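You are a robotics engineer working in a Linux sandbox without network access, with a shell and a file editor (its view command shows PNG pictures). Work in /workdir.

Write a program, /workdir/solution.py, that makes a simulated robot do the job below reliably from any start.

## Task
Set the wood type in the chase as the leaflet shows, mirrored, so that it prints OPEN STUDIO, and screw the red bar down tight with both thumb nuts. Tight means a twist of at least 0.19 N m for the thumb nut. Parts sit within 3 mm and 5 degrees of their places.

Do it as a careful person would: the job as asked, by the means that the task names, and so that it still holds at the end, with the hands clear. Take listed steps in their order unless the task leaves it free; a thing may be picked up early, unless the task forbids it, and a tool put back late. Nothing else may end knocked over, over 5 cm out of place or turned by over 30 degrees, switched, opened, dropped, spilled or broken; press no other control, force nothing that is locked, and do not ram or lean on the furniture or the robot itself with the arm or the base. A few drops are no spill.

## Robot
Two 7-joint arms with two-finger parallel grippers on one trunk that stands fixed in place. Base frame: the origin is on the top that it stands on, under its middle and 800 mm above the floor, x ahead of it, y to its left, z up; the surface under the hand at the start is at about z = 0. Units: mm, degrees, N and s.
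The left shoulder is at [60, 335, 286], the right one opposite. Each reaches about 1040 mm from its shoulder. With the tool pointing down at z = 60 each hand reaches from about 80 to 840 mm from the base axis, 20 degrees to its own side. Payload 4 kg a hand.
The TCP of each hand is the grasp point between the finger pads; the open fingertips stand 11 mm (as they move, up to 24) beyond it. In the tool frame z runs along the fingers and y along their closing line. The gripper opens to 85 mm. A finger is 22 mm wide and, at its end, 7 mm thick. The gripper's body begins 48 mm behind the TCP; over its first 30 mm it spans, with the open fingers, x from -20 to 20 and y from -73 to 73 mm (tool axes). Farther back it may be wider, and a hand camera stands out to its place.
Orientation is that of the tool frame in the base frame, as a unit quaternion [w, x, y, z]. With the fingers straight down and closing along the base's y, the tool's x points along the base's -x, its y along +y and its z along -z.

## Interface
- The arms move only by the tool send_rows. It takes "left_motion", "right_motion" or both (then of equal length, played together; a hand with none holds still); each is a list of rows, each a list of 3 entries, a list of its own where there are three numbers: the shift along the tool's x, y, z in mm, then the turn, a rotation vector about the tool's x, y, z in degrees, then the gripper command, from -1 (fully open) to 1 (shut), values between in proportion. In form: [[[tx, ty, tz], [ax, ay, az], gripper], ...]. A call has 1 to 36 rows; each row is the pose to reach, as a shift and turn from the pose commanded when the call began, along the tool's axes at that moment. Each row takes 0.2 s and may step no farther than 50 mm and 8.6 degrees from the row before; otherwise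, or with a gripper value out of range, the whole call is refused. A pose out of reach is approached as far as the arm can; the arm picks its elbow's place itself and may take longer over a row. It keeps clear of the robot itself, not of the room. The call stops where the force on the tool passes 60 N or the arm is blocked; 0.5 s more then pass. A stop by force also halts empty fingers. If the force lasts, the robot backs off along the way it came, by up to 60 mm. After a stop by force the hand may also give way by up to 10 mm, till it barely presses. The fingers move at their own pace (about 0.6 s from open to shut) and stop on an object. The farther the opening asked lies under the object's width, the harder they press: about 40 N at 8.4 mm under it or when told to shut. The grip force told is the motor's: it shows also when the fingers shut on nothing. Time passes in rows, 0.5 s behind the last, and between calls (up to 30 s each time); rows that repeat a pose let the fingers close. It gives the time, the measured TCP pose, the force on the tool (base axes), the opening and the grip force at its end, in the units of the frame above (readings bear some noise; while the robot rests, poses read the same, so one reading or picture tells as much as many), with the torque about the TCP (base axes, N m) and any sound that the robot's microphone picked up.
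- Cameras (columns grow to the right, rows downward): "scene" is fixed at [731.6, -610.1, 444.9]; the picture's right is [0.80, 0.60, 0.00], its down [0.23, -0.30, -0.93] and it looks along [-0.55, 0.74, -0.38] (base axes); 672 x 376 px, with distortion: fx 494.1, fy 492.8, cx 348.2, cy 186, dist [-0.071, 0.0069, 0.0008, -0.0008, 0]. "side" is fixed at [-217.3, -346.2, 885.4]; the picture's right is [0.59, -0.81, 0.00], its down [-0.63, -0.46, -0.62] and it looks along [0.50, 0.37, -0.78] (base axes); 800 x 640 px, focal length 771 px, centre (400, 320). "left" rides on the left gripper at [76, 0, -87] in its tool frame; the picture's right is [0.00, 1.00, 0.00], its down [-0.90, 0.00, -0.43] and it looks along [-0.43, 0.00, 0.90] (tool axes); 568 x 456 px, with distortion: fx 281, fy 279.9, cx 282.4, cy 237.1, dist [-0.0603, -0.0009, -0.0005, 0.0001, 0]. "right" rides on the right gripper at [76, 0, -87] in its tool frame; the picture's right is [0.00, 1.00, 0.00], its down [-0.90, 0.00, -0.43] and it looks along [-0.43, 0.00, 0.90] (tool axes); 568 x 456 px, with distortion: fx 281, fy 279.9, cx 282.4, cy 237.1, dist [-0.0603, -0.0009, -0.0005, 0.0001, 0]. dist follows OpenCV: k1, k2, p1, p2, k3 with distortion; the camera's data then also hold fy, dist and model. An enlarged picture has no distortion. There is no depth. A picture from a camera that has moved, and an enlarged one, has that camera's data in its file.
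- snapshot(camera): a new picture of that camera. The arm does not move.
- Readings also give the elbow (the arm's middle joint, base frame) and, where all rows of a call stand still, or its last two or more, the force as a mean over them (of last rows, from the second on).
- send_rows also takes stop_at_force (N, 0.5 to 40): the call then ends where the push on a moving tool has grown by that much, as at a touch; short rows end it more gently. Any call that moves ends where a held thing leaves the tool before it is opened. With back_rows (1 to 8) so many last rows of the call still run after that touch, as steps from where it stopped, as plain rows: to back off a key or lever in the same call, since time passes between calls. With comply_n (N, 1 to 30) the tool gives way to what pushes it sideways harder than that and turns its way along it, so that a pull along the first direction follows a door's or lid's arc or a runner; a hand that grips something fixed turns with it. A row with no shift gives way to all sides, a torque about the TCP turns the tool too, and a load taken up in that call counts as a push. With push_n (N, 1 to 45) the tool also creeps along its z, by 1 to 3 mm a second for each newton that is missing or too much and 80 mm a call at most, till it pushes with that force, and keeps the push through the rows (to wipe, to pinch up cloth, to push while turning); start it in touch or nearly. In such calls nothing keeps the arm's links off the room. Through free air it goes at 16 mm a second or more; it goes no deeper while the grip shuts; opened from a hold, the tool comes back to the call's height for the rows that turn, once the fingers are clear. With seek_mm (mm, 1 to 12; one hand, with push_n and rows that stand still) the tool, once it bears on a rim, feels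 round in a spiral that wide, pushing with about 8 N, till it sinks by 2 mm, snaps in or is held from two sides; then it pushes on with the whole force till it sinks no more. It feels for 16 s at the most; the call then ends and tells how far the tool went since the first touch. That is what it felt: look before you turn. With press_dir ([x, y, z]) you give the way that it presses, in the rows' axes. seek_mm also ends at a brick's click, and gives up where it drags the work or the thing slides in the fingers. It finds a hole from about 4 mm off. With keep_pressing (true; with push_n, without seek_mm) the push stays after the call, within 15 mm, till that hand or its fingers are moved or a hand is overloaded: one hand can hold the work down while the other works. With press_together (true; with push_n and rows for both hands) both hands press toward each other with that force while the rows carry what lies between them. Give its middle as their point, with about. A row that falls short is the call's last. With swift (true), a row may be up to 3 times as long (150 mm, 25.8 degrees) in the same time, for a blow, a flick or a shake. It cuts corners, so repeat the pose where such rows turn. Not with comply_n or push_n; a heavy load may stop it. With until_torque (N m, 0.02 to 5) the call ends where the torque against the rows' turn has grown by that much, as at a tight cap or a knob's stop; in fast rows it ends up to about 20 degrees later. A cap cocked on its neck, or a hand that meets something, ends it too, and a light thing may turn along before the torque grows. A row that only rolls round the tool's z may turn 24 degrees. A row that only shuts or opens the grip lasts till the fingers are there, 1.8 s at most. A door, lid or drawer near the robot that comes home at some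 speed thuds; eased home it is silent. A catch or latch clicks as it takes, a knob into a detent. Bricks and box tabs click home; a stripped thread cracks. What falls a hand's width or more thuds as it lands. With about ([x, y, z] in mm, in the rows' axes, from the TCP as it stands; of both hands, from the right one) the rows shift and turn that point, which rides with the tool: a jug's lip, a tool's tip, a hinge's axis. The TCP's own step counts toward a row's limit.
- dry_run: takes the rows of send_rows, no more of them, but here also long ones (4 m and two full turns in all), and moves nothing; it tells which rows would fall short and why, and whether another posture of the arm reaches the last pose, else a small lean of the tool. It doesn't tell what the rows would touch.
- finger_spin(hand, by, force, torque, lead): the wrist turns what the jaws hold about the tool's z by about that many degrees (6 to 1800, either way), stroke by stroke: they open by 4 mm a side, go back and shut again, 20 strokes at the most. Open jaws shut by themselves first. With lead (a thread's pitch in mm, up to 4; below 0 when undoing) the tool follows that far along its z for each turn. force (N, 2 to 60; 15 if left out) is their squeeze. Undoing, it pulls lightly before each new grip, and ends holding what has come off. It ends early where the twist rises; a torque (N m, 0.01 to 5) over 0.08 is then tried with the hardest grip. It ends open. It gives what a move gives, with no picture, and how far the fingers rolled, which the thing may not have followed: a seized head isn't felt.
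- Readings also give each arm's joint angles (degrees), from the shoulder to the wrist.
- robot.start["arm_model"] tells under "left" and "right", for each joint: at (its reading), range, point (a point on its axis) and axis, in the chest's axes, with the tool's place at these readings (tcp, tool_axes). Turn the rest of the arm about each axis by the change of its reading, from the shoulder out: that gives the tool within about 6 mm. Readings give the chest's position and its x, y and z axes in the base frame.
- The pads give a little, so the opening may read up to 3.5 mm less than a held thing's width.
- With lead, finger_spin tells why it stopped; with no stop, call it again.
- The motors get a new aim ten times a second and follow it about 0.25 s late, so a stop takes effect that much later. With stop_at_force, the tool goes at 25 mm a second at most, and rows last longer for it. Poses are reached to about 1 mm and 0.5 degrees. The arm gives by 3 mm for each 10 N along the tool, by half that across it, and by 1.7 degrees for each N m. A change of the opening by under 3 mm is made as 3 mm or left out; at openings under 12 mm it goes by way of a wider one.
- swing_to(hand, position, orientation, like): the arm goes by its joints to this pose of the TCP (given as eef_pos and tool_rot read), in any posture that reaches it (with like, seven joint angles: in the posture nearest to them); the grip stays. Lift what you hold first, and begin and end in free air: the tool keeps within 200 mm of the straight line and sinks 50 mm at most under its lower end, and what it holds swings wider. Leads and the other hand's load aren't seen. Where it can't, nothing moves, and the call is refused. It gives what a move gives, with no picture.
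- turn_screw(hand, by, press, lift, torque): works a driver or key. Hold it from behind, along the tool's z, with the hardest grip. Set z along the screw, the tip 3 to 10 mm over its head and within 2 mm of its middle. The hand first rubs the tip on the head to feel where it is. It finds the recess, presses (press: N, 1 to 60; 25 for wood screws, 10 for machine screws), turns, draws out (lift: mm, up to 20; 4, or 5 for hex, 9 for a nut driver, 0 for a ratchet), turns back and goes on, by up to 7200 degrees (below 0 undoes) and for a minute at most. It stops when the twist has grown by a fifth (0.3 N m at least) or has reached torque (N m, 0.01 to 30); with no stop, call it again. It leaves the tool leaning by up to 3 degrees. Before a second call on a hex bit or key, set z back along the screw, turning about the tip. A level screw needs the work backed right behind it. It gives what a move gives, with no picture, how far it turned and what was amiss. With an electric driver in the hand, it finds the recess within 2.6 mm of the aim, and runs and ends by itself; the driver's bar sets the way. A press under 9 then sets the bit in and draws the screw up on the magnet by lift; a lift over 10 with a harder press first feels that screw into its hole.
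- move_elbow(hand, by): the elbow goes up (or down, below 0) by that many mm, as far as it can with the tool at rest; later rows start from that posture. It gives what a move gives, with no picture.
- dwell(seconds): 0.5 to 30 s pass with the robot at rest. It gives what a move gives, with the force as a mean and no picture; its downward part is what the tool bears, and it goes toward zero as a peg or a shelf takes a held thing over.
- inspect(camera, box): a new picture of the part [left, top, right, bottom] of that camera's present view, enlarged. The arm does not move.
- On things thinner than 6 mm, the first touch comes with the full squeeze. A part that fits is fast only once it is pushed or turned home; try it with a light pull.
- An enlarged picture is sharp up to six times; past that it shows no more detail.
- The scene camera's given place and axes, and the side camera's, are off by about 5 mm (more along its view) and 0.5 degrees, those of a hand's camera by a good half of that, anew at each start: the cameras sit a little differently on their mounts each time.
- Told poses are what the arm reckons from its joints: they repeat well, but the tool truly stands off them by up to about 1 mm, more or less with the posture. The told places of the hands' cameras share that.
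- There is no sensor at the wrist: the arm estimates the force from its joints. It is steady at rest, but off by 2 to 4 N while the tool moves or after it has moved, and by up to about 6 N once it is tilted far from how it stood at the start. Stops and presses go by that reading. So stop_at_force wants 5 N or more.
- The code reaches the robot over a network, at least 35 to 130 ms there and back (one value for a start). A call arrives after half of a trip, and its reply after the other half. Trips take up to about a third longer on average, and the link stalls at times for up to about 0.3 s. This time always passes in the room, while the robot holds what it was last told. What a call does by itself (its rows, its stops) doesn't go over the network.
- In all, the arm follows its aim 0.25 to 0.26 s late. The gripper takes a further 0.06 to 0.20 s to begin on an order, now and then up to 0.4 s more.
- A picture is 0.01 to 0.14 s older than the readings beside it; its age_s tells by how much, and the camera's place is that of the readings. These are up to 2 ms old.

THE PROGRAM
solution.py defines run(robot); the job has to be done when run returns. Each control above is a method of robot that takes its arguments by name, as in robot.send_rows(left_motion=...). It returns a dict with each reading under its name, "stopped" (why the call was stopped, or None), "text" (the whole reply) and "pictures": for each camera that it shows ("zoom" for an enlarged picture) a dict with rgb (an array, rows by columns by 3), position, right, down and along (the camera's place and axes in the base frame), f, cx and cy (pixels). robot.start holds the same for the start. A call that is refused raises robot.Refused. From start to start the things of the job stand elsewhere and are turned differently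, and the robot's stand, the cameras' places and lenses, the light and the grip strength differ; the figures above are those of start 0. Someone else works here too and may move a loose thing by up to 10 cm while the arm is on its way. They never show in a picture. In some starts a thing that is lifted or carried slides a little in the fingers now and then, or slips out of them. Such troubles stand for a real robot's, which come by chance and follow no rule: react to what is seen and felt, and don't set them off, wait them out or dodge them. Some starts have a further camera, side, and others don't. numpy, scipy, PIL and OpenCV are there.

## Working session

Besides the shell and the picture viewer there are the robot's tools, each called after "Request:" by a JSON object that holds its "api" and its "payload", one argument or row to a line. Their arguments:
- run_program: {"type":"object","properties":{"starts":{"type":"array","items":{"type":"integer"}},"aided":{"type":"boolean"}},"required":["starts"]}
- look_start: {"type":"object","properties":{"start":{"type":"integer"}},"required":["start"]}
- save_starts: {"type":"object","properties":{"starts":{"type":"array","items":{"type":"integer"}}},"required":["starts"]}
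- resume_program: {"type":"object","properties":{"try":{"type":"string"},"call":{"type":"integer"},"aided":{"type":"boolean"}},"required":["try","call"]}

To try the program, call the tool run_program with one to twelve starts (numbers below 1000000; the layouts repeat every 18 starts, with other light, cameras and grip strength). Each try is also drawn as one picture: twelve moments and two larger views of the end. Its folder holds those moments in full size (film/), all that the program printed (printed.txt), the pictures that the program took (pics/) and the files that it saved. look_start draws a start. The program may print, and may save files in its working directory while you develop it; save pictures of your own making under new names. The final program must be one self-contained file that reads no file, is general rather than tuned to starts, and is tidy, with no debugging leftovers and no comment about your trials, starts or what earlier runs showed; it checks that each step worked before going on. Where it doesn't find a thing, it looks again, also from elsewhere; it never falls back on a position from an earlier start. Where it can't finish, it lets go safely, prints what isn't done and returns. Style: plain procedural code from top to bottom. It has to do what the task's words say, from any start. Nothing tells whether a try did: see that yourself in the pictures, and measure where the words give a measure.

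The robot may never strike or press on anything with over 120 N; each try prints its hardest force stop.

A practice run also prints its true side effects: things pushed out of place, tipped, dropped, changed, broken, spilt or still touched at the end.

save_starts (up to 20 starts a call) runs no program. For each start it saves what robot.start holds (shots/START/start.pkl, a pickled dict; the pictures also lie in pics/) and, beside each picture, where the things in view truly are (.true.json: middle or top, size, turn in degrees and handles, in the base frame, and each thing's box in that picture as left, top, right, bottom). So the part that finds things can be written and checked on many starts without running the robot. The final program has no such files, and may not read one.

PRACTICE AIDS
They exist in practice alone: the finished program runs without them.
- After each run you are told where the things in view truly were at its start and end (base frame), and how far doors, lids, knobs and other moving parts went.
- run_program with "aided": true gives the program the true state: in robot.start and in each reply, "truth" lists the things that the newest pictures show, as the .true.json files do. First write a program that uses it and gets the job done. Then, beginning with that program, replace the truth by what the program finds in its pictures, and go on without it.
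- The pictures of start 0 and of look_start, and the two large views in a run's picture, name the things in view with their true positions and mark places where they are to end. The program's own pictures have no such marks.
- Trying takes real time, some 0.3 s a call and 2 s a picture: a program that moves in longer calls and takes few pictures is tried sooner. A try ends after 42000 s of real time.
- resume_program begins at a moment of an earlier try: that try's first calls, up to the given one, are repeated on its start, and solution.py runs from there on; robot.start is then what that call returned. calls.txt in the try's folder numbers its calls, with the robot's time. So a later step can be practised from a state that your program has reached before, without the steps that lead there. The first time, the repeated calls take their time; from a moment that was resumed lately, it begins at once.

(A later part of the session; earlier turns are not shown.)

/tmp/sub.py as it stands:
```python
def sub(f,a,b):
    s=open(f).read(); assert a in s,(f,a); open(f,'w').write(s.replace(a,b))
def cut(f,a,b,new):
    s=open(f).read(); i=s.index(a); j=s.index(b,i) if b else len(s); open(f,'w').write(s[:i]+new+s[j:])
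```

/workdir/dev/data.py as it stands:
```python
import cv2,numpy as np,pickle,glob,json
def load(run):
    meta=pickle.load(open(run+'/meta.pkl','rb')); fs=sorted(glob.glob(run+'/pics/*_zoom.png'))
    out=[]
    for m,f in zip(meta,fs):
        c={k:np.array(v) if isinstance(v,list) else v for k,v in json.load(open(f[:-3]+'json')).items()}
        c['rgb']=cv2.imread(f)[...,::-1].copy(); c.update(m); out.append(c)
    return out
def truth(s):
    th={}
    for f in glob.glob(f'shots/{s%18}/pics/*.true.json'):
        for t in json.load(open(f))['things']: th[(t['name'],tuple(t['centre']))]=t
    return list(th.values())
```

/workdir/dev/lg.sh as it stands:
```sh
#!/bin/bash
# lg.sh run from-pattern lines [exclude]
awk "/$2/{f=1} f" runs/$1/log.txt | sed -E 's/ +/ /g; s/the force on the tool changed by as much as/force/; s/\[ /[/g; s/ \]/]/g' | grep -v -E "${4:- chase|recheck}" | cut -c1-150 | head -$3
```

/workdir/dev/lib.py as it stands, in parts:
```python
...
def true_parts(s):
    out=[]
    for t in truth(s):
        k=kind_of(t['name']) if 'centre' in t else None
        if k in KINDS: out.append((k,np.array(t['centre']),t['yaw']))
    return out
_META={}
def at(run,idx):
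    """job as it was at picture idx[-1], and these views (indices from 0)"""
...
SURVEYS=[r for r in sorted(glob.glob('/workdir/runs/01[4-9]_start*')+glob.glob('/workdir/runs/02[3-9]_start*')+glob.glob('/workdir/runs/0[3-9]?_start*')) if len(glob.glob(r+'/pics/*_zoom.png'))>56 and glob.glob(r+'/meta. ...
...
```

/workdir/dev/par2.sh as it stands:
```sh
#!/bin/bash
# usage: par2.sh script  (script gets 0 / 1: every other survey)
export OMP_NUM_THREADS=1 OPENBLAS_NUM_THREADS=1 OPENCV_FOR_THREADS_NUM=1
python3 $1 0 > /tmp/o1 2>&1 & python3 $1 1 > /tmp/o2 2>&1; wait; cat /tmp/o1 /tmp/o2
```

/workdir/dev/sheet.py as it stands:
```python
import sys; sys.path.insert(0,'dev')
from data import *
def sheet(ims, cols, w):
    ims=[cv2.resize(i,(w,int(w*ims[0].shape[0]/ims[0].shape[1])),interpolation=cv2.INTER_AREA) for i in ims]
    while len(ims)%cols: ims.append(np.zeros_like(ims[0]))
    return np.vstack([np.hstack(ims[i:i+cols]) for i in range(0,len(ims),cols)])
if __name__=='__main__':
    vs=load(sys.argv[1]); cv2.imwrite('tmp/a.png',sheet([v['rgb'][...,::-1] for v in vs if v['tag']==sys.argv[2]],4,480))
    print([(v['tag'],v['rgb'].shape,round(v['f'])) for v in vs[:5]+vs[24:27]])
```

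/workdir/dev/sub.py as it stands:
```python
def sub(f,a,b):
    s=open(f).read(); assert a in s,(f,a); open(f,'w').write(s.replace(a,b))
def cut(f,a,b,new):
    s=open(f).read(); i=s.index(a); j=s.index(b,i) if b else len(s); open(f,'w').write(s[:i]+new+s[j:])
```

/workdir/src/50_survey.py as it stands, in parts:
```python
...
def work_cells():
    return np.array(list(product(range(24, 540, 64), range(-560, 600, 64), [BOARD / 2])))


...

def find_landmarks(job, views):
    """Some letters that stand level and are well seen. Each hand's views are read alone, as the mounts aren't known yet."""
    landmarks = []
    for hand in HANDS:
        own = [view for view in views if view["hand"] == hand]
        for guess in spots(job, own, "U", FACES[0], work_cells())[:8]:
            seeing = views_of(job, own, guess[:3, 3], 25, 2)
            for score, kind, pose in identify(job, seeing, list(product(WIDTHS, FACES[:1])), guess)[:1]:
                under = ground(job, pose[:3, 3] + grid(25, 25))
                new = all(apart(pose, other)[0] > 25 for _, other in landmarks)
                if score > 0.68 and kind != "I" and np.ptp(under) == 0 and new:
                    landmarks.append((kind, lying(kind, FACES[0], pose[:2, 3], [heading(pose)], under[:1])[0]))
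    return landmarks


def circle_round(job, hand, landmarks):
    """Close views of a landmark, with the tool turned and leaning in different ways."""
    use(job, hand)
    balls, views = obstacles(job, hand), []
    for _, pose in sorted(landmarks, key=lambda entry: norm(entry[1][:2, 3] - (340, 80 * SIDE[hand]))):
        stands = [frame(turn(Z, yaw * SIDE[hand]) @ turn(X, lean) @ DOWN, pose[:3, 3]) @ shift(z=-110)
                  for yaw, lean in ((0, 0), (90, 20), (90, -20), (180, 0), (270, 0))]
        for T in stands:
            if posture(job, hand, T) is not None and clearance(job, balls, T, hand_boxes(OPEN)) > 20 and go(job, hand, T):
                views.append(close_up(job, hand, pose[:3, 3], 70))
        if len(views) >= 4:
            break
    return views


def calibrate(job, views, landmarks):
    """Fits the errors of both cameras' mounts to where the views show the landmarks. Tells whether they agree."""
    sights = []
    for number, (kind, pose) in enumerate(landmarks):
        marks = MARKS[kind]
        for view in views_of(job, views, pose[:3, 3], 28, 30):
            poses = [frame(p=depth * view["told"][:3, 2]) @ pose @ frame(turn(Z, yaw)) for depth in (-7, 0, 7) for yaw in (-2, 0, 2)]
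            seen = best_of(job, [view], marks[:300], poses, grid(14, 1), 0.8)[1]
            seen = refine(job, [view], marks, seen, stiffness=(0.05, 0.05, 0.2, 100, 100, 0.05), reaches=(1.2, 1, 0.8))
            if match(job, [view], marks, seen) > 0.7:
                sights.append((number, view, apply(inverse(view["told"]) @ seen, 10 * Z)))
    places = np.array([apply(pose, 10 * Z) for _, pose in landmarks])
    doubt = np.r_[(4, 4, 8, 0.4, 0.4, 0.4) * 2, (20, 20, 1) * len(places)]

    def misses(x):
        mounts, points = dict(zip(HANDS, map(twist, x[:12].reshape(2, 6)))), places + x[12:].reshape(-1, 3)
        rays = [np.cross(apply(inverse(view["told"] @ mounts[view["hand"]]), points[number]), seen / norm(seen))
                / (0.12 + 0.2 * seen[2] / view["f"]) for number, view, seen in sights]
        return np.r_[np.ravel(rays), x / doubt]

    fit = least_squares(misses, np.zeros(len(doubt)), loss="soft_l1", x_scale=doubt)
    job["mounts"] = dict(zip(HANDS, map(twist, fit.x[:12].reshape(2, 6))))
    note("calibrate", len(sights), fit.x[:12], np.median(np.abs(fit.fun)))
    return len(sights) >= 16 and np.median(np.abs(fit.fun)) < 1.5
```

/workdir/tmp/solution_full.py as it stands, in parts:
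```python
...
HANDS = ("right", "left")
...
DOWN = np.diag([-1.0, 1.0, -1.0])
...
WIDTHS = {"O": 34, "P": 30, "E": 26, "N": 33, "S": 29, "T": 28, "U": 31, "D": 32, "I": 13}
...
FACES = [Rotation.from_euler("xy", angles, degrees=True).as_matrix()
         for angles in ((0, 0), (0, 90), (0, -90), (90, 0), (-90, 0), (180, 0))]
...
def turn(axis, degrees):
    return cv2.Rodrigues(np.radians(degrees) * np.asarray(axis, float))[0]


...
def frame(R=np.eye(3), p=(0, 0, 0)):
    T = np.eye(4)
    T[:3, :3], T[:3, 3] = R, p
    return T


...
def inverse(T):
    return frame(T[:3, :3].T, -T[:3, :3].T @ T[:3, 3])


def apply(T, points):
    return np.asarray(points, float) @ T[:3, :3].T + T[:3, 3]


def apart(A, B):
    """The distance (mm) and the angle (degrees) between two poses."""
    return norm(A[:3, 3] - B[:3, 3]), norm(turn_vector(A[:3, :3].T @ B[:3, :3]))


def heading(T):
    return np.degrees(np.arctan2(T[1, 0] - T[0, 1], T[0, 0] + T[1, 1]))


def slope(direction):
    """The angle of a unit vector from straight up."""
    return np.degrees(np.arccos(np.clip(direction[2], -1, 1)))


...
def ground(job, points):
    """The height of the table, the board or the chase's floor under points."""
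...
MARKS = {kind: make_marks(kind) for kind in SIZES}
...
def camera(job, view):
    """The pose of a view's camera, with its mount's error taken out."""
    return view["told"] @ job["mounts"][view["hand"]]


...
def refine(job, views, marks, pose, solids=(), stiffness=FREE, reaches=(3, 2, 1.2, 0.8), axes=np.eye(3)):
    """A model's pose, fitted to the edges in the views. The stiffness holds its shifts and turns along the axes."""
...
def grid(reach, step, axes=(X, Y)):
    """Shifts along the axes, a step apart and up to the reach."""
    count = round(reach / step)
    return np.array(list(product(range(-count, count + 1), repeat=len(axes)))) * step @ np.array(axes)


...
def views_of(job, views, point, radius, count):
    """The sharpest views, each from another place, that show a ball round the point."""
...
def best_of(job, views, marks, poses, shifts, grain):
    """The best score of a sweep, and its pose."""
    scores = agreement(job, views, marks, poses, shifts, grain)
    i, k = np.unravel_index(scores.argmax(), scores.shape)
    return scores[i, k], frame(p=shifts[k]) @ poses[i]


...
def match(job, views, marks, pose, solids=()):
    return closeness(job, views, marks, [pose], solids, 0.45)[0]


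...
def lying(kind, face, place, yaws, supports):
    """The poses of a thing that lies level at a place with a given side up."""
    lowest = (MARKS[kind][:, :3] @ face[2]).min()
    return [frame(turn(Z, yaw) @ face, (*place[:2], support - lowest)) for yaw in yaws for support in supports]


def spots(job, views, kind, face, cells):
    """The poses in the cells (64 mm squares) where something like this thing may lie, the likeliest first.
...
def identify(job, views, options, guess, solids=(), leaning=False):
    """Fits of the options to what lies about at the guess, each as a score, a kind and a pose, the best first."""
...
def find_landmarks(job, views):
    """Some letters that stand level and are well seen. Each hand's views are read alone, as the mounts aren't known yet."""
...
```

Request:
{"api": "run_program", "payload": {
  "starts": [51,52,53,54,58,68]
}}

```text
start 51: the program ran to its end; ended at 2433 s after 1301 calls; force stops 0; side effects: none; picture: runs/030_start51/film.png
truly, at the start (base frame, mm): blank spacer middle [354.0, 3.0, 17.0], turned 145.0 degrees; letter o block middle [171.0, 376.0, 21.0], turned 20.0 degrees; letter p block middle [268.0, 15.0, 21.0], turned 138.0 degrees; letter e block middle [202.0, 280.0, 21.0], turned 108.0 degrees; letter n block middle [413.0, -111.0, 21.0], turned -28.0 degrees; blank spacer middle [141.0, -153.0, 14.0], turned 115.0 degrees; letter s block middle [125.0, 15.0, 12.0], turned -121.0 degrees; letter t block middle [299.0, 363.0, 21.0], turned 109.0 degrees; letter u block middle [349.0, -119.0, 21.0], turned 59.0 degrees; letter d block middle [219.0, -61.0, 21.0], turned -59.0 degrees; letter i block middle [421.0, 496.0, 12.0], turned -142.0 degrees; letter o block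 middle [228.0, 443.0, 21.0], turned 10.0 degrees; spacing strip middle [385.0, 150.0, 17.0], turned -90.0 degrees; red foot bar middle [367.0, 362.0, 14.0], turned -90.0 degrees; thumb nut middle [304.0, 514.0, 7.0], turned -16.0 degrees; thumb nut middle [362.0, -56.0, 16.0], turned 104.0 degrees
truly, at the end (base frame, mm): blank spacer middle [302.0, 76.0, 20.0], turned 90.0 degrees; letter o block middle [302.0, 104.0, 24.0], turned -90.0 degrees; letter p block middle [302.0, 138.0, 24.0], turned -90.0 degrees; letter e block middle [302.0, 167.0, 24.0], turned -90.0 degrees; letter n block middle [302.0, 196.0, 24.0], turned -90.0 degrees; blank spacer middle [302.0, 224.0, 20.0], turned 90.0 degrees; letter s block middle [246.0, 80.0, 24.0], turned -90.0 degrees; letter t block middle [246.0, 109.0, 24.0], turned -90.0 degrees; letter u block middle [247.0, 139.0, 24.0], turned -90.0 degrees; letter d block middle [247.0, 172.0, 24.0], turned -90.0 degrees; letter i block middle [246.0, 194.0, 24.0], turned -90.0 degrees; letter o block middle [246.0, 218.0, 24.0], turned -90.0 degrees; spacing strip middle [274.0, 150.0, 20.0], turned -90.0 degrees; red foot bar middle [201.0, 150.0, 16.0], turned -90.0 degrees; thumb nut middle [190.0, 194.0, 27.0], turned 0.0 degrees; thumb nut middle [190.0, 106.0, 27.0], turned 107.0 degrees
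The type is set and both nuts are tight.

start 52: the program ran to its end; ended at 1515 s after 846 calls; force stops 0; side effects: none; picture: runs/030_start52/film.png
truly, at the start (base frame, mm): blank spacer middle [265.0, -284.0, 17.0], turned -60.0 degrees; letter o block middle [197.0, 210.0, 21.0], turned -90.0 degrees; letter p block middle [281.0, -146.0, 21.0], turned -90.0 degrees; letter e block middle [165.0, 156.0, 21.0], turned 117.0 degrees; letter n block middle [365.0, -210.0, 21.0], turned -90.0 degrees; blank spacer middle [193.0, -317.0, 15.0], turned -8.0 degrees; letter s block middle [239.0, -388.0, 12.0], turned -125.0 degrees; letter t block middle [281.0, 210.0, 21.0], turned -90.0 degrees; letter u block middle [398.0, -148.0, 21.0], turned -114.0 degrees; letter d block middle [46.0, -161.0, 12.0], turned 49.0 degrees; letter i block middle [281.0, 146.0, 21.0], turned -90.0 degrees; letter o block middle [247.0, 286.0, 21.0], turned 121.0 degrees; spacing strip middle [385.0, 0.0, 17.0], turned -90.0 degrees; red foot bar middle [367.0, 212.0, 14.0], turned -90.0 degrees; thumb nut middle [408.0, 367.0, 7.0], turned -175.0 degrees; thumb nut middle [379.0, -305.0, 16.0], turned 60.0 degrees
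truly, at the end (base frame, mm): blank spacer middle [302.0, -73.0, 20.0], turned -90.0 degrees; letter o block middle [302.0, -45.0, 24.0], turned -90.0 degrees; letter p block middle [302.0, -12.0, 24.0], turned -90.0 degrees; letter e block middle [302.0, 18.0, 24.0], turned -90.0 degrees; letter n block middle [302.0, 47.0, 24.0], turned -90.0 degrees; blank spacer middle [302.0, 75.0, 20.0], turned 90.0 degrees; letter s block middle [247.0, -69.0, 24.0], turned -90.0 degrees; letter t block middle [247.0, -41.0, 24.0], turned -90.0 degrees; letter u block middle [247.0, -9.0, 24.0], turned -90.0 degrees; letter d block middle [247.0, 23.0, 24.0], turned -90.0 degrees; letter i block middle [246.0, 45.0, 24.0], turned -90.0 degrees; letter o block middle [246.0, 69.0, 24.0], turned 90.0 degrees; spacing strip middle [274.0, 1.0, 20.0], turned -90.0 degrees; red foot bar middle [201.0, 1.0, 16.0], turned -89.0 degrees; thumb nut middle [190.0, 45.0, 27.0], turned -168.0 degrees; thumb nut middle [190.0, -43.0, 27.0], turned 59.0 degrees
The type is set and both nuts are tight.

start 53: the program ran to its end; ended at 1688 s after 932 calls; force stops 0; side effects: none; picture: runs/030_start53/film.png
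truly, at the start (base frame, mm): blank spacer middle [342.0, -192.0, 17.0], turned -119.0 degrees; letter o block middle [172.0, 300.0, 21.0], turned 27.0 degrees; letter p block middle [305.0, -74.0, 21.0], turned -170.0 degrees; letter e block middle [197.0, 246.0, 21.0], turned -90.0 degrees; letter n block middle [406.0, -198.0, 21.0], turned -154.0 degrees; blank spacer middle [225.0, -206.0, 17.0], turned -134.0 degrees; letter s block middle [130.0, -84.0, 12.0], turned 97.0 degrees; letter t block middle [301.0, 424.0, 17.0], turned 180.0 degrees; letter u block middle [197.0, -30.0, 21.0], turned -101.0 degrees; letter d block middle [53.0, -103.0, 12.0], turned 7.0 degrees; letter i block middle [290.0, 306.0, 21.0], turned 147.0 degrees; letter o block middle [157.0, 383.0, 21.0], turned 11.0 degrees; spacing strip middle [385.0, 100.0, 17.0], turned -90.0 degrees; red foot bar middle [367.0, 312.0, 14.0], turned -90.0 degrees; thumb nut middle [275.0, 240.0, 16.0], turned 66.0 degrees; thumb nut middle [423.0, -43.0, 11.0], turned -94.0 degrees
truly, at the end (base frame, mm): blank spacer middle [301.0, 26.0, 20.0], turned -90.0 degrees; letter o block middle [301.0, 54.0, 24.0], turned 90.0 degrees; letter p block middle [302.0, 88.0, 24.0], turned -90.0 degrees; letter e block middle [302.0, 117.0, 24.0], turned -90.0 degrees; letter n block middle [302.0, 146.0, 24.0], turned -90.0 degrees; blank spacer middle [302.0, 174.0, 20.0], turned -90.0 degrees; letter s block middle [246.0, 30.0, 24.0], turned 90.0 degrees; letter t block middle [246.0, 58.0, 24.0], turned -90.0 degrees; letter u block middle [246.0, 88.0, 24.0], turned -90.0 degrees; letter d block middle [247.0, 122.0, 24.0], turned -90.0 degrees; letter i block middle [247.0, 144.0, 24.0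], turned 90.0 degrees; letter o block middle [246.0, 168.0, 24.0], turned -90.0 degrees; spacing strip middle [274.0, 100.0, 20.0], turned -90.0 degrees; red foot bar middle [201.0, 100.0, 16.0], turned -90.0 degrees; thumb nut middle [190.0, 56.0, 27.0], turned 42.0 degrees; thumb nut middle [190.0, 144.0, 27.0], turned -92.0 degrees
The type is set and both nuts are tight.

start 54: the program ran to its end; ended at 1169 s after 746 calls; force stops 0; side effects: none; picture: runs/030_start54/film.png
truly, at the start (base frame, mm): blank spacer middle [344.0, -52.0, 17.0], turned 133.0 degrees; letter o block middle [140.0, 306.0, 17.0], turned -4.0 degrees; letter p block middle [284.0, -61.0, 21.0], turned 101.0 degrees; letter e block middle [224.0, 261.0, 21.0], turned -63.0 degrees; letter n block middle [378.0, -145.0, 21.0], turned -74.0 degrees; blank spacer middle [173.0, -252.0, 8.0], turned 175.0 degrees; letter s block middle [74.0, -160.0, 12.0], turned 57.0 degrees; letter t block middle [281.0, 310.0, 21.0], turned -90.0 degrees; letter u block middle [400.0, -75.0, 21.0], turned -164.0 degrees; letter d block middle [170.0, -129.0, 21.0], turned -12.0 degrees; letter i block middle [441.0, 298.0, 7.0], turned -142.0 degrees; letter o block middle [217.0, 396.0, 21.0], turned -99.0 degrees; spacing strip middle [385.0, 100.0, 17.0], turned -90.0 degrees; red foot bar middle [367.0, 312.0, 14.0], turned -90.0 degrees; thumb nut middle [291.0, 255.0, 16.0], turned -103.0 degrees; thumb nut middle [319.0, -189.0, 16.0], turned -69.0 degrees
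truly, at the end (base frame, mm): blank spacer middle [302.0, 26.0, 20.0], turned 90.0 degrees; letter o block middle [302.0, 54.0, 24.0], turned -90.0 degrees; letter p block middle [302.0, 88.0, 24.0], turned -90.0 degrees; letter e block middle [302.0, 117.0, 24.0], turned -90.0 degrees; letter n block middle [302.0, 147.0, 24.0], turned -90.0 degrees; letter s block middle [247.0, 30.0, 24.0], turned 90.0 degrees; letter t block middle [247.0, 59.0, 24.0], turned -90.0 degrees; letter u block middle [400.0, -75.0, 21.0], turned -164.0 degrees; letter d block middle [170.0, -129.0, 21.0], turned -12.0 degrees; letter i block middle [441.0, 298.0, 7.0], turned -142.0 degrees; letter o block middle [247.0, 168.0, 24.0], turned -90.0 degrees; spacing strip middle [275.0, 101.0, 20.0], turned -90.0 degrees; red foot bar middle [367.0, 312.0, 14.0], turned -90.0 degrees; thumb nut middle [291.0, 255.0, 16.0], turned -103.0 degrees; thumb nut middle [319.0, -189.0, 16.0], turned -69.0 degrees; sharpener button middle [498.0, -440.0, 119.0], slid to -0.0 (shut 0.0, open 4.0)
truly, parts that move: sharpener button slides from 0 (shut) to 4 (open) mm: -0 at the start, -0 to -0 on the way, -0 at the end
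Not done: I, D, U, bar, nut, nut

start 58: the program ran to its end; ended at 2651 s after 1963 calls; force stops 0; side effects: none; picture: runs/030_start58/film.png
truly, at the start (base frame, mm): blank spacer middle [350.0, -251.0, 17.0], turned -89.0 degrees; letter o block middle [209.0, 150.0, 21.0], turned 44.0 degrees; letter p block middle [411.0, -212.0, 21.0], turned -153.0 degrees; letter e block middle [305.0, 224.0, 21.0], turned -94.0 degrees; letter n block middle [475.0, -288.0, 18.0], turned 4.0 degrees; blank spacer middle [194.0, -344.0, 14.0], turned 131.0 degrees; letter s block middle [298.0, -427.0, 12.0], turned -153.0 degrees; letter t block middle [490.0, 213.0, 14.0], turned -9.0 degrees; letter u block middle [407.0, -321.0, 21.0], turned -112.0 degrees; letter d block middle [201.0, -210.0, 20.0], turned -69.0 degrees; letter i block middle [321.0, 179.0, 21.0], turned 89.0 degrees; letter o block middle [215.0, 239.0, 21.0], turned 11.0 degrees; spacing strip middle [435.0, -50.0, 17.0], turned -90.0 degrees; red foot bar middle [417.0, 162.0, 14.0], turned -90.0 degrees; thumb nut middle [320.0, 336.0, 7.0], turned -145.0 degrees; thumb nut middle [333.0, -312.0, 16.0], turned 138.0 degrees
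truly, at the end (base frame, mm): blank spacer middle [352.0, -124.0, 20.0], turned -90.0 degrees; letter o block middle [352.0, -96.0, 24.0], turned 90.0 degrees; letter p block middle [352.0, -62.0, 24.0], turned -90.0 degrees; letter e block middle [352.0, -33.0, 24.0], turned -90.0 degrees; letter n block middle [353.0, -3.0, 24.0], turned 90.0 degrees; blank spacer middle [353.0, 24.0, 20.0], turned 90.0 degrees; letter s block middle [297.0, -120.0, 24.0], turned -90.0 degrees; letter t block middle [297.0, -91.0, 24.0], turned -90.0 degrees; letter u block middle [297.0, -61.0, 24.0], turned -90.0 degrees; letter d block middle [297.0, -28.0, 24.0], turned -90.0 degrees; letter i block middle [297.0, -5.0, 24.0], turned 90.0 degrees; letter o block middle [298.0, 18.0, 24.0], turned 90.0 degrees; spacing strip middle [325.0, -50.0, 20.0], turned -90.0 degrees; red foot bar middle [252.0, -49.0, 17.0], turned -90.0 degrees; thumb nut middle [320.0, 336.0, 7.0], turned -145.0 degrees; thumb nut middle [327.0, -200.0, 16.0], turned -173.0 degrees
Not done: nut, nut

start 68: the program ran to its end; ended at 1845 s after 1107 calls; force stops 0; side effects: none; picture: runs/030_start68/film.png
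truly, at the start (base frame, mm): blank spacer middle [431.0, -245.0, 17.0], turned -25.0 degrees; letter o block middle [247.0, 260.0, 21.0], turned -90.0 degrees; letter p block middle [331.0, -96.0, 21.0], turned -90.0 degrees; letter e block middle [247.0, 196.0, 21.0], turned -90.0 degrees; letter n block middle [333.0, -154.0, 21.0], turned 167.0 degrees; blank spacer middle [252.0, -320.0, 8.0], turned 75.0 degrees; letter s block middle [125.0, -151.0, 12.0], turned 98.0 degrees; letter t block middle [362.0, 377.0, 17.0], turned 179.0 degrees; letter u block middle [461.0, -86.0, 21.0], turned -61.0 degrees; letter d block middle [195.0, -98.0, 18.0], turned -146.0 degrees; letter i block middle [331.0, 196.0, 21.0], turned -90.0 degrees; letter o block middle [225.0, 352.0, 21.0], turned 76.0 degrees; spacing strip middle [435.0, 50.0, 17.0], turned -90.0 degrees; red foot bar middle [417.0, 262.0, 14.0], turned -90.0 degrees; thumb nut middle [340.0, 242.0, 16.0], turned -123.0 degrees; thumb nut middle [429.0, -185.0, 16.0], turned -52.0 degrees
truly, at the end (base frame, mm): blank spacer middle [351.0, -24.0, 20.0], turned -90.0 degrees; letter o block middle [351.0, 4.0, 24.0], turned -90.0 degrees; letter p block middle [351.0, 36.0, 24.0], turned -90.0 degrees; letter e block middle [351.0, 67.0, 24.0], turned -90.0 degrees; letter n block middle [352.0, 96.0, 24.0], turned 90.0 degrees; blank spacer middle [352.0, 124.0, 20.0], turned 90.0 degrees; letter s block middle [296.0, -20.0, 24.0], turned 90.0 degrees; letter t block middle [296.0, 8.0, 24.0], turned -90.0 degrees; letter u block middle [296.0, 38.0, 24.0], turned -90.0 degrees; letter d block middle [296.0, 72.0, 24.0], turned -90.0 degrees; letter i block middle [296.0, 94.0, 24.0],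 turned -90.0 degrees; letter o block middle [297.0, 118.0, 24.0], turned 90.0 degrees; spacing strip middle [324.0, 50.0, 20.0], turned -90.0 degrees; red foot bar middle [251.0, 50.0, 16.0], turned -90.0 degrees; thumb nut middle [239.0, 6.0, 27.0], turned -154.0 degrees; thumb nut middle [240.0, 94.0, 27.0], turned -51.0 degrees
The type is set and both nuts are tight.
```

```bash
cd /workdir; python3 dev/brief.py 030_start5[48] 45
```

```text
== 030_start54
O*3 P5 str3 O*3 I24 |
[483 #95] gripped 42 0.0 [-0.1, -0.1, 1.0]
[490 #97] recheck P 2 [0.04 0.04] [0.18 0.6 -0.03 0.11 -0.02 0.04]
[490 #97] recognise P as S 0.25 0.04 [25.65 16.52 8.23 -46.57 1.04 -110.68] 39
[490 #97] P step 3 None
[518 #125] refound [0. -0.25 0. 0. 0. 0.12]
[518 #125] found P 0.87 [236.33 -39.44 20.5] 0
[827 #158] no route left [250.3 -59.8 87.3 180. 0. 0.] [199.71 166.1 93.88 180. 0.18 0.] [53.9 34.4 -14.4 106.2 12.4 40.8 -75
[962 #205] refound [-0.79 -3.18 0. 0. 0. -0.03]
[1084 #247] refound [-0.4 -3.11 0. 0. 0. 0.06]
== 030_start58
spa6 O3 spa*3 P7 str3 T**20 I3 D3 nut24 |
[129 #59] found T 0.7 [489.37 213.03 14.] 90
[191 #62] gripped 42.0 0.0 [1.3, -1.9, 0.0]
[198 #64] recheck spacer 2 [0. -0.04] [0. 0. 0. 0. 0. 0.]
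[198 #64] recognise spacer as spacer 0.02 0.0 [-21.88 -15.3 2.33 -0. 0. -92.22] 0
[198 #64] spacer step 3 None
[227 #92] refound [-0.36 -0.34 0. 0. 0. 0.01]
[264 #96] load [0.47 0.5 0.39 0.31] [1.58 3.29 0.02 -0. -0.18 -0.66]
[327 #103] reach O right 0.93 [4.19 -0.05] 50.0
[495 #117] load [0.27 0.5 0.41 0.37] [0.35 3.33 -0.13 0. -0.08 -0.18]
[538 #123] load [0.22 0.36 0.31 0.35] [-2.52 3.62 -0.02 0. 0.1 -0.56]
[637 #135] load [0.09 0.51 0.27 0.43] [-1.75 3.62 -0.26 0. -0.08 -0.23]
[637 #135] chase [3.98 -0.78 0.94 0.12]
[677 #143] load [0.05 0.48 0.22 0.43] [-0.61 3.53 0.07 0. -0.05 0.04]
[758 #153] chase [0.98 3.89 -0.45 0.16]
[798 #158] reach T left 0.61 [-0.19 0.19] 50.0
[816 #159] load [0.35 0.3 0.26 0.36] [-0.04 -0.06 -0.15 0. 4.01 -0.04]
[834 #161] recognise T as T 0.63 0.43 [0.44 -0.26 1.03 -0.04 0.27 0.13] 90
[834 #161] T step 3 None
[863 #193] refound [-1.7 -1.46 0. 0. 0. 0.04]
[863 #193] found T 0.64 [350.28 -57.84 42.89] 90
[894 #195] recheck T 2 [0.4 0.37] [0.8 -0.95 0.13 0.53 0.17 0.24]
[894 #195] recognise T as T 0.57 0.46 [-1.49 3.79 -4.87 134.67 -118.33 -1.] 90
[894 #195] P step 3 None
[927 #223] refound [-2.52 0.47 0. 0. 0. -0.01]
[927 #223] found T 0.61 [351.87 -86.32 46.66] 90
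[959 #225] recheck T 2 [0.39 0.47] [0.79 -5.24 1.81 0.55 1.19 -0.34]
[962 #227] recheck T 2 [0.49 0.46] [-0.32 -0.05 -0.23 1.34 -0.1 -0.25]
[962 #227] recognise T as D 0.68 0.49 [8.38 -5.19 -7.92 -126.22 -2.32 126.22] 0
[962 #227] strip step 4 None
[999 #263] refound [-2.3 0.46 0. 0. 0. -0.04]
[1032 #265] T step 6 None
[1069 #313] refound [-2.78 0.56 0. 0. 0. 0.23]
[1069 #313] found T 0.66 [397.75 -599.4 19.46] 83
[1107 #315] recheck T 2 [0.18 0.25] [-0.34 -0.23 -5.03 -1.08 0.34 0.07]
[1107 #315] recognise T as T 0.4 0.19 [1.34 11.83 -10.07 31.95 -170.22 -0.67] 90
[1107 #315] T step 11 None
[1113 #323] refound None
[1113 #323] found T 0.65 [396.14 -567.48 28.12] 85
[1129 #325] recheck T 2 [0.18 0.22] [-4.18 -1.84 5.29 0.45 -0.37 -0.36]
[1129 #325] recognise T as T 0.38 0.17 [-16.84 -1.51 -14.24 154.9 -71.4 8.06] 86
[1129 #325] T step 13 None
[1134 #333] refound None
[1134 #333] T step 14 None
[1183 #381] refound [-2.76 0.33 0. 0. 0. 0.13]
[1183 #381] found T 0.73 [350.73 99.6 23.] 90
```

```bash
cd /workdir && dev/lg.sh 030_start54 "I step 1" 14 "XXX"; grep -h calibrate runs/030*/log.txt runs/029*/log.txt | sed -E 's/ +/ /g'; dev/lg.sh 030_start58 "bar step 1" 50 "recheck|refound"
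```

```text
[850 #161] I step 1 [441.15 296.85 6.5]
[855 #163] recognise I as I 0.83 0.78 [-0.87 1.31 0.13 -0. -0.12 180.] 90
[855 #163] I step 2 [441.98 299.06 6.5]
[866 #165] recognise I as I 0.86 0.86 [0.34 -0. 0.02 0. -0. -0.] 90
[866 #165] I step 3 [442.05 299.08 6.5]
[876 #167] recognise I as I 0.85 0.85 [0.14 -0.01 0.01 -0. 0.02 180.] 90
[876 #167] I step 4 [441.93 299.09 6.5]
[886 #169] recognise I as I 0.83 0.82 [-0.16 -0.02 0.01 -0. -0.03 180.] 90
[886 #169] I step 5 [441.88 299.11 6.5]
[896 #171] recognise I as I 0.82 0.82 [0. 0. 0. 0. 0. 0.] 90
[896 #171] I step 6 [441.93 299. 6.5]
[906 #173] recognise I as I 0.85 0.85 [0. 0. 0. 0. 0. 0.] 90
[906 #173] I step 7 [442.08 299.05 6.5]
[916 #175] recognise I as I 0.83 0.83 [0. 0. 0. 0. 0. 0.] 90
[124 #58] calibrate 36 [ 3.05 -0.11 -2.85 -0.54 -0. -0.08 0.86 0.67 -3.76 -0.11 0.1 0.1 ] 0.32
[118 #58] calibrate 29 [ 2.03 2.65 4.31 -0.08 -0.03 0.02 1.63 0.1 4.5 -0.18 0.34 -0.13] 0.29
[117 #58] calibrate 28 [ 3.53 0.36 -0.84 -0.44 -0.42 -0.1 -0.92 1.37 -0.17 0.22 -0.37 0.08] 0.24
[116 #58] calibrate 32 [ 0.66 -3.13 -1.24 -0.25 -0.19 0.08 2.87 1.33 0.16 -0.07 -0.22 0.24] 0.25
[129 #59] calibrate 20 [ 5.52 -0.61 -2.95 0.14 -0.78 -0.28 1. 2.27 -5.59 -0.25 0.06 0.02] 0.36
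[111 #57] calibrate 37 [ 0.65 -2.38 3.4 -0.09 0.15 0.1 -0.46 0.21 1.41 0.52 0.18 0.26] 0.43
[113 #57] calibrate 40 [ 2.54 -0.29 2.52 -0.06 -0.08 -0.21 0.34 0.6 1.09 0.07 0. 0.25] 0.31
[117 #57] calibrate 40 [ 0.47 -2.93 -4.76 -0.05 -0.17 -0.16 -0.62 2.45 0.98 -0.13 -0.18 -0. ] 0.29
[115 #57] calibrate 50 [-1.83 0.26 -2.09 0.19 -0.17 0.55 2.31 -4.86 5.5 -0.15 -0.01 0.49] 0.34
[129 #61] calibrate 41 [-1.49 -0.64 -5.74 -0.42 -0.23 -0.17 0.59 -0.63 5.92 -0.36 0.12 -0.02] 0.25
[122 #58] calibrate 42 [ 1.93 -0.95 -1.13 -0.01 0.07 0.21 -1.68 -0.14 -0.46 0.22 0.14 -0.03] 0.39
[112 #58] calibrate 38 [-0.52 -1.59 5.23 0.12 -0.14 -0.18 -0.82 0.49 1.68 -0.42 -0.19 0.19] 0.35
[1610 #449] bar step 1 [415.63 161.71 13.5]
[1622 #451] recognise bar as bar 0.92 0.92 [0. 0. 0. 0. 0. 0.] 0
[1622 #451] plan bar final 0.0 4
[1624 #452] reach bar left 0.92 [-0.15 0.11] 62.0
[1637 #452] gripped 46.0 46.0 [0.1, 0.2, -1.5]
[1641 #453] load [0.49 0.46 0.25 0.17] [0.56 0.33 -0.01 -0. -0.14 0.07]
[1641 #453] chase [-3.89 0.72 -0.4 -0.06]
[1650 #453] landing bar [0.16 0.56 -0.13] [-0.8, -0.8, -4.9]
[1654 #453] bar step 2 [250.04 -49.94 16.61]
[1657 #455] chase [0.12 0.07 -0.54 -0.07]
[1657 #455] misfit [0.48 0.24 0.] 0.04
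[1657 #455] nut step 1 [335.25 -313.11 15.5]
[1670 #457] recognise nut as nut 0.9 0.87 [-0.32 0.05 1.37 -0. 0. -1.17] 0
[1670 #457] plan nut final 0.0 21
[1674 #458] reach nut right 0.56 [0.26 0.24] 42
[1686 #458] gripped 26 24.2 [0.1, -1.3, -0.8]
[1690 #459] load [0.15 0.48 0.28 0.35] [-0.63 3.27 -0.11 0. -0.09 0.06]
[1690 #459] chase [3.81 0.21 0.26 0.16]
[1693 #460] load [0.52 0.49 0.28 0.37] [0.38 -0.2 -0.07 0. -0.06 0.07]
[1703 #460] landing nut [-0.52 0.12 -0.36] [0.7, -0.4, -0.8]
[1706 #460] nut step 2 [329.42 -199.73 15.57]
[1709 #462] recognise nut as nut 0.9 0.87 [-0.2 -0.64 1.51 -2.39 6.31 152.53] 5
[1709 #462] plan nut final 0.0 20
[1713 #463] reach nut right 0.61 [0.51 0.03] 42
[1721 #463] gripped 26 24.2 [-1.9, 0.9, 0.4]
[1724 #464] load [0.17 0.49 0.35 0.41] [-0.71 2.95 -0.07 0. -0.06 -0.01]
[1724 #464] chase [0.04 0. 0.08 -0.]
[1726 #465] load [0.53 0.5 0.42 0.42] [0.65 0.18 -0.08 -0. -0.09 -0.03]
[1737 #465] landing nut [-0.46 0.56 -0.29] [0.3, 1.0, 1.3]
[1740 #465] nut step 3 [329.52 -199.48 15.51]
[1743 #467] recognise nut as nut 0.9 0.88 [0.15 0.18 1.35 0. 0. -130.82] 0
[1743 #467] plan nut final 0.0 20
[1746 #468] reach nut right 0.59 [0.33 -0.41] 42
[1759 #468] gripped 26 24.6 [-1.2, -0.4, -1.0]
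[1762 #469] load [0.15 0.5 0.34 0.3] [-1.29 3.5 -0.07 0. -0.06 0.02]
[1762 #469] chase [-0.28 -1.1 -0.02 0.17]
[1765 #470] load [0.5 0.47 0.36 0.4] [0.28 0.02 -0.02 0. -0.07 -0.04]
[1775 #470] landing nut [-0.18 0.1 -0.54] [1.3, -0.1, -1.1]
[1778 #470] nut step 4 [329.85 -199.79 15.54]
[1781 #472] recognise nut as nut 0.9 0.89 [-0.08 0.13 0.79 -0. 0. -8.16] 0
[1781 #472] plan nut final 0.0 20
[1784 #473] reach nut right 0.57 [0.5 0.15] 42
[1797 #473] gripped 26 26.1 [-1.2, -0.2, 0.4]
[1800 #474] load [0.13 0.5 0.43 0.42] [-0.43 3.45 -0.1 0. -0.08 -0.02]
[1800 #474] chase [0.59 1.19 0.17 -0.12]
[1802 #475] load [0.52 0.49 0.37 0.42] [0.51 -0.19 -0.04 0. -0.07 -0.03]
[1813 #475] landing nut [-0.72 0.2 0.2] [-0.6, -0.4, -0.6]
[1815 #475] nut step 5 [329.2 -199.7 15.55]
[1819 #477] recognise nut as nut 0.91 0.89 [-0.18 -0. 1.29 -0. 0. -13.4] 0
[1819 #477] plan nut final 0.0 20
```

```bash
cd /workdir && head -8 runs/030_start58/log.txt | sed -E 's/ +/ /g' | cut -c1-150; cat > /tmp/v.py <<'E'
exec(open('/workdir/dev/lib.py').read())
run='runs/030_start58'; job,views=at(run,list(range(59)))
for i in range(48,59): print(i,views[i]['hand'],views[i]['tag'],views[i]['tool'][:3,3].round(),round(heading(views[i]['tool']@frame(DOWN))),round(slope(-views[i]['tool'][:3,2])))
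cv2.imwrite('tmp/v.png',np.vstack([np.hstack([cv2.resize(views[min(i,58)]['rgb'][...,::-1],(284,228)) for i in range(a,a+4)]) for a in (48,52,56)]))
E
python3 /tmp/v.py
```

```text
[129 #59] calibrate 20 [ 5.52 -0.61 -2.95 0.14 -0.78 -0.28 1. 2.27 -5.59 -0.25 0.06 0.02] 0.36
[129 #59] chase [303.94 -49.74 12. 0. 0. 0.12]
[129 #59] found bar 0.93 [416.21 162.01 13.5 ] 0
[129 #59] found spacer 0.92 [ 349.41 -251.17 17. ] 0
[129 #59] found strip 0.89 [434.03 -49.97 17. ] 0
[129 #59] found nut 0.88 [ 332.29 -312.08 15.5 ] 0
[129 #59] found I 0.88 [320.2 178.98 20.5 ] 0
[129 #59] found nut 0.87 [320.07 335.81 6.5 ] 0
48 right close [ 375. -216.  125.] -90 20
49 right close [ 450. -214.  124.] -90 20
50 right close [ 412. -215.  131.] 180 0
51 right close [ 410. -214.  131.] 90 0
52 left close [342. 221. 123.] 90 20
53 left close [305. 220. 131.] -180 0
54 left close [304. 221. 131.] -90 0
55 left close [ 411. -215.  130.] 0 0
56 left close [ 374. -214.  124.] 90 20
57 left close [ 411. -215.  131.] 180 0
58 left close [ 411. -215.  130.] -90 0
```

View /workdir/tmp/v.png

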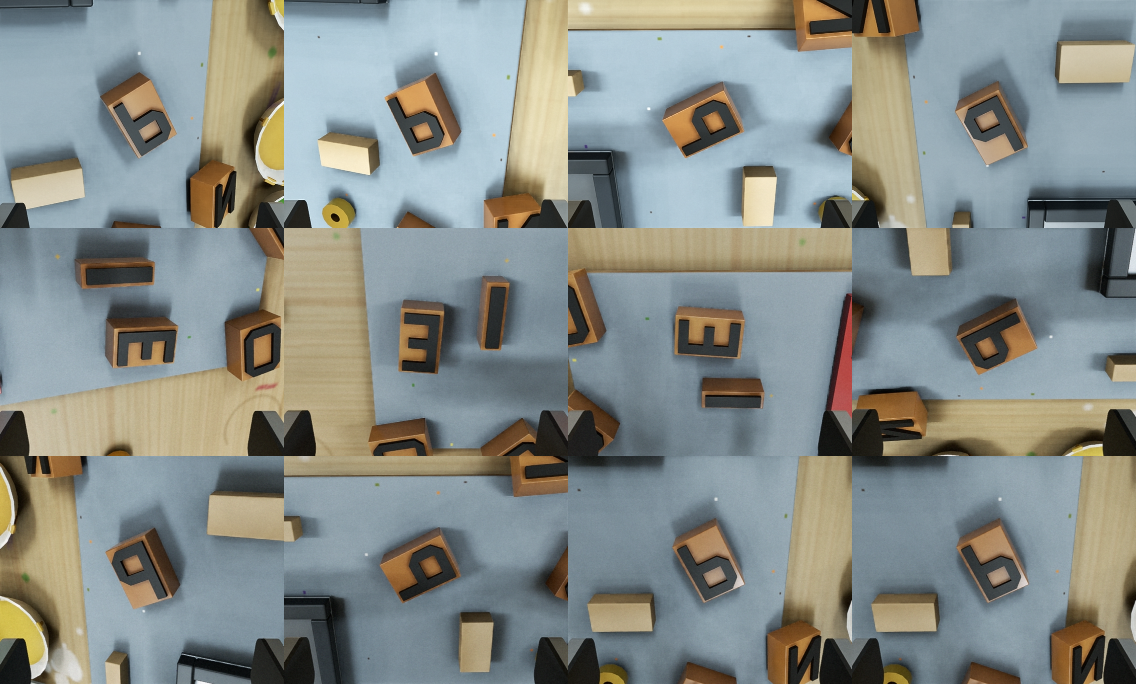

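```bash
cd /workdir && cat > /tmp/v.py <<'E'
exec(open('/workdir/dev/lib.py').read())
run='runs/030_start58'; job,views=at(run,list(range(59)))
for i,v in enumerate(views): v['i']=i
L=find_landmarks(job,views[:48]); print([(k,p[:3,3].round(1)) for k,p in L]); print([(k,c) for k,c,y in true_parts(4) if k in 'PEO'])
for kind,pose in L:
    marks=MARKS[kind]; out=[]
    for view in views_of(job, views, pose[:3, 3], 28, 30):
        poses = [frame(p=depth * view["told"][:3, 2]) @ pose @ frame(turn(Z, yaw)) for depth in (-7, 0, 7) for yaw in (-2, 0, 2)]
        seen = best_of(job, [view], marks[:300], poses, grid(14, 1), 0.8)[1]
        seen = refine(job, [view], marks, seen, stiffness=(0.05, 0.05, 0.2, 100, 100, 0.05), reaches=(1.2, 1, 0.8))
        out.append('%d%s %.2f %s'%(view['i'],view['hand'][0],match(job,[view],marks,seen),(seen-pose)[:3,3].round(1)))
    print(kind,' | '.join(out))
E
python3 /tmp/v.py
```

```text
[('U', array([ 411.2, -214.7,   20.5])), ('U', array([ 407.2, -323.9,   20.5])), ('E', array([304.6, 220.7,  20.5]))]
[('O', array([209., 150.,  21.])), ('P', array([ 411., -212.,   21.])), ('E', array([305., 224.,  21.])), ('O', array([215., 239.,  21.]))]
U 57l 0.71 [-0.2  4.6 -6.9] | 58l 0.74 [-1.9  3.3 -7.3] | 55l 0.82 [-0.6  1.4 -7.2] | 51r 0.75 [ 2.1  6.5 -5.9] | 48r 0.69 [ 1.8 -2.  -6.9] | 56l 0.79 [ 2.2  2.3 -5.5] | 49r 0.63 [0.1 0.6 0.2] | 22l 0.75 [ 0.8  1.4 -6.7] | 29r 0.67 [ 0.1 -0.2  0.2] | 34r 0.73 [ 0.9 -0.5 -5.8] | 38r 0.66 [ 0.9 -1.8 -6.3] | 40r 0.57 [-2.6  3.4  5.8] | 44r 0.54 [ 1.7 -5.9 -7. ]
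U 30r 0.87 [-0.3 -0.4 -4.4] | 34r 0.79 [ 0.8 -1.3 -5.1] | 20l 0.83 [ 0.4  1.1 -6.3] | 24r 0.85 [ 0.1  1.  -5.8] | 36r 0.71 [-0.1 -2.4 -5.8] | 40r 0.69 [ 0.2  1.2 -0.2] | 44r 0.71 [ 0.6 -5.8 -6.3]
E 53l 0.89 [ 0.6  4.1 -6. ] | 54l 0.90 [-1.6  4.2 -6.1] | 52l 0.89 [-1.1  2.4 -6. ] | 46r 0.89 [ 0.3 -0.1 -0. ] | 7l 0.83 [ 1.4  1.7 -6.3] | 10l 0.86 [ 1.   1.9 -6.4] | 14l 0.85 [ 1.4  1.2 -6.2] | 16l 0.52 [ 0.7  1.3 -6.3] | 20l 0.68 [ 0.4 -2.1 -6.3]
```

```bash
cd /workdir && cat > dev/loads.py <<'E'
import sys,glob,re
import numpy as np
def nums(s): return [float(x) for x in re.findall(r'-?\d+\.?\d*',s)]
for run in sorted(sum([glob.glob('/workdir/runs/%s*/log.txt'%a) for a in sys.argv[1:]],[])):
    D={'left':[],'right':[]}; first=False
    for l in open(run):
        b=l.split('] ',1)[-1]; w=b.split()
        if w[0]=='reach': hand=w[2]; first=True
        if w[0]=='load' and first: D[hand].append(nums(b)[4:7]); first=False
    print(run.split('/')[-2],*['%s n%d %s sd %s'%(h[0],len(d),np.median(d,0).round(1),(1.5*np.median(np.abs(d-np.median(d,0)),0)).round(1)[:2]) for h,d in D.items() if d])
E
python3 dev/loads.py 029 030
```

```text
029_start43 l n6 [-0.3  0.6 -0.1] sd [0.4 0.4] r n11 [-0.2  0.8 -0.1] sd [0.9 0.4]
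029_start45 l n9 [-0.2  0.  -0.1] sd [1.  0.6] r n8 [-0.2  0.9 -0.2] sd [0.7 0.5]
029_start46 l n8 [-0.   0.7 -0. ] sd [0.5 0.2] r n9 [-0.3 -0.2  0. ] sd [0.4 0.5]
029_start47 l n8 [ 0.1 -0.4 -0.2] sd [0.7 0.2] r n8 [-0.1  0.5  0. ] sd [0.7 0.3]
029_start48 l n9 [-0.  -0.8  0. ] sd [0.7 0.5] r n7 [-0.3 -0.6 -0.1] sd [0.5 0.1]
029_start49 l n10 [-0.3  0.2 -0. ] sd [0.9 0.7] r n6 [-0.3 -0.5 -0.3] sd [0.8 0.4]
030_start51 l n13 [-0.1  0.4 -0.1] sd [0.8 0.4] r n7 [0.4 0.  0.1] sd [0.7 0.4]
030_start52 l n6 [-0.3  0.2 -0.1] sd [0.3 0.5] r n11 [ 0.   0.3 -0.1] sd [1.  0.4]
030_start53 l n8 [-0.2 -0.2 -0.1] sd [0.4 0.2] r n9 [-0.   0.3 -0.1] sd [0.9 0.5]
030_start54 l n5 [-0.5 -0.3 -0.2] sd [0.3 0.2] r n7 [ 0.3  0.  -0.3] sd [1.2 1.1]
030_start58 l n8 [-0.1  0.2 -0. ] sd [0.2 0.6] r n33 [-0.4  3.4 -0.1] sd [0.5 0.4]
030_start68 l n7 [ 0.1 -0.1  0.1] sd [0.5 0.3] r n10 [ 0.  -0.4  0. ] sd [0.4 0.3]
```

```bash
cd /workdir && python3 - <<'E'
exec(open('dev/sub.py').read())
cut('src/50_survey.py','def find_landmarks','def circle_round','''def find_landmarks(job, groups, guesses=()):
    """Some letters that stand level and are well seen in a group of views, about the guesses or else anywhere."""
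    landmarks = []
    for views in groups:
        for guess in guesses or spots(job, views, "U", FACES[0], work_cells())[:8]:
            seeing = views_of(job, views, guess[:3, 3], 25, 2)
            for score, kind, pose in identify(job, seeing, list(product(WIDTHS, FACES[:1])), guess)[:1]:
                under = ground(job, pose[:3, 3] + grid(25, 25))
                new = all(apart(pose, other)[0] > 25 for _, other in landmarks)
                if score > 0.68 and kind != "I" and np.ptp(under) == 0 and new:
                    landmarks.append((kind, lying(kind, FACES[0], pose[:2, 3], [heading(pose)], under[:1])[0]))
    return landmarks


''')
sub('src/50_survey.py','apply(inverse(view["told"]) @ seen, 10 * Z)','apply(inverse(camera(job, view)) @ seen, 10 * Z)')
E
cat > dev/t_cal2.py <<'E'
exec(open('/workdir/dev/lib.py').read())
LOG=[]
def note(*a): LOG.append(a)
for run in SURVEYS[int(sys.argv[1])::2]:
    if run[14:17]<'018': continue
    at(run,[0]); meta=_META[run][0]; k=next((i for i,m in enumerate(meta) if any(p['pose'] is not None for p in m['parts'])),None)
    if k is None: continue
    job,views=at(run,list(range(k))); del _META[run]; T=true_parts(int(run.split('start')[1])%18)
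    job['mounts']={h:np.eye(4) for h in HANDS}; survey_=[v for v in views if v['tag']!='close']
    def names(L): return ''.join(k if any(k==kk and norm(c[:2]-p[:2,3])<12 for kk,c,y in T) else '('+k+')' for k,p in L)
    L=find_landmarks(job,[[v for v in survey_ if v['hand']==h] for h in HANDS]); out=[names(L)]; calibrate(job,views,L); A=dict(job['mounts']); out.append(LOG[-1][1])
    L=find_landmarks(job,[views],[p for _,p in L]); out.append(names(L)); calibrate(job,views,L); out.append(LOG[-1][1]); out.append('%.2f'%LOG[-1][3])
    for h in HANDS:
        v=next(v for v in views if v['hand']==h); lens=inverse(v['tool'])@v['told']; P=apply(inverse(lens),(0,0,25))
        out.append((apply(lens@job['mounts'][h],P)-apply(lens@A[h],P)).round(1))
    print(run[14:],*out,flush=True)
E
time dev/par2.sh dev/t_cal2.py
```

```text
018_start34 DOPONT 41 DOPONT 43 0.22 [-0.1 -0.1  0.2] [ 0.1 -0.1  0.3]
018_start38 PDNES 39 PDNES 39 0.33 [ 0.1  0.  -0.2] [ 0.2  0.  -0.3]
018_start50 ONPES 36 ONPES 34 0.43 [-0.5  0.   0.9] [1.7 0.4 0.1]
023_start37 DPUSEO 47 DPUSEO 45 0.41 [-0.5 -0.1 -0.5] [ 0.1  0.1 -0.2]
023_start41 DNET 28 DNET 27 0.30 [ 0.1  0.3 -0.1] [-0.2 -0.1 -0. ]
023_start44 DPNO 35 DPNO 35 0.30 [1.7 0.1 0.5] [-0.5 -0.1  0.6]
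029_start43 OTUDE 40 OTUDE 40 0.34 [-0.1  0.   0.3] [ 0.  -0.   0.1]
029_start46 EODUTPO 50 EODUTPO 47 0.31 [ 0.   0.1 -0.2] [-0.2  0.  -0.1]
029_start48 DUPSEO 42 DUPSEO 42 0.40 [-0.2 -0.  -0.2] [-0.1 -0.   0.1]
030_start51 UDPE 36 UDPE 36 0.29 [-0.1  0.   0.1] [-0.1  0.   0.3]
030_start53 DUPE 28 DUPE 28 0.20 [-0.1  0.  -0. ] [ 0.4  0.  -0.2]
030_start58 (U)UE 20 PUE 24 0.23 [ 1.1 -3.5  0.7] [ 0.2  0.  -0.8]
018_start33 UDEPOT 43 UDPOT 36 0.37 [-0.   0.1  0.1] [ 0.  -0.  -0.2]
018_start35 UDEP 30 UDEP 32 0.27 [ 0.2  0.3 -0.1] [ 0.3  0.3 -0.4]
018_start40 PUE 27 PUE 27 0.24 [0.1 0.3 0.2] [ 0.1  0.1 -0. ]
023_start36 NPTE 32 NPTE 32 0.24 [0.1 0.  0.3] [-0.2  0.   0.3]
023_start39 NPSO 33 NPSO 34 0.21 [-1.2  0.  -0. ] [ 1.2 -0.   0.2]
023_start42 OUDPNTEO 55 OUDPNTEO 55 0.29 [ 0.  -0.  -0.1] [ 0.1  0.  -0.2]
Traceback (most recent call last):
  File "/workdir/dev/t_cal2.py", line 8, in <module>
    job,views=at(run,list(range(k))); del _META[run]; T=true_parts(int(run.split('start')[1])%18)
              ~~^^^^^^^^^^^^^^^^^^^^
  File "<string>", line 58, in at
IndexError: list index out of range
real	1m42.853s
user	2m27.770s
sys	0m0.880s
```

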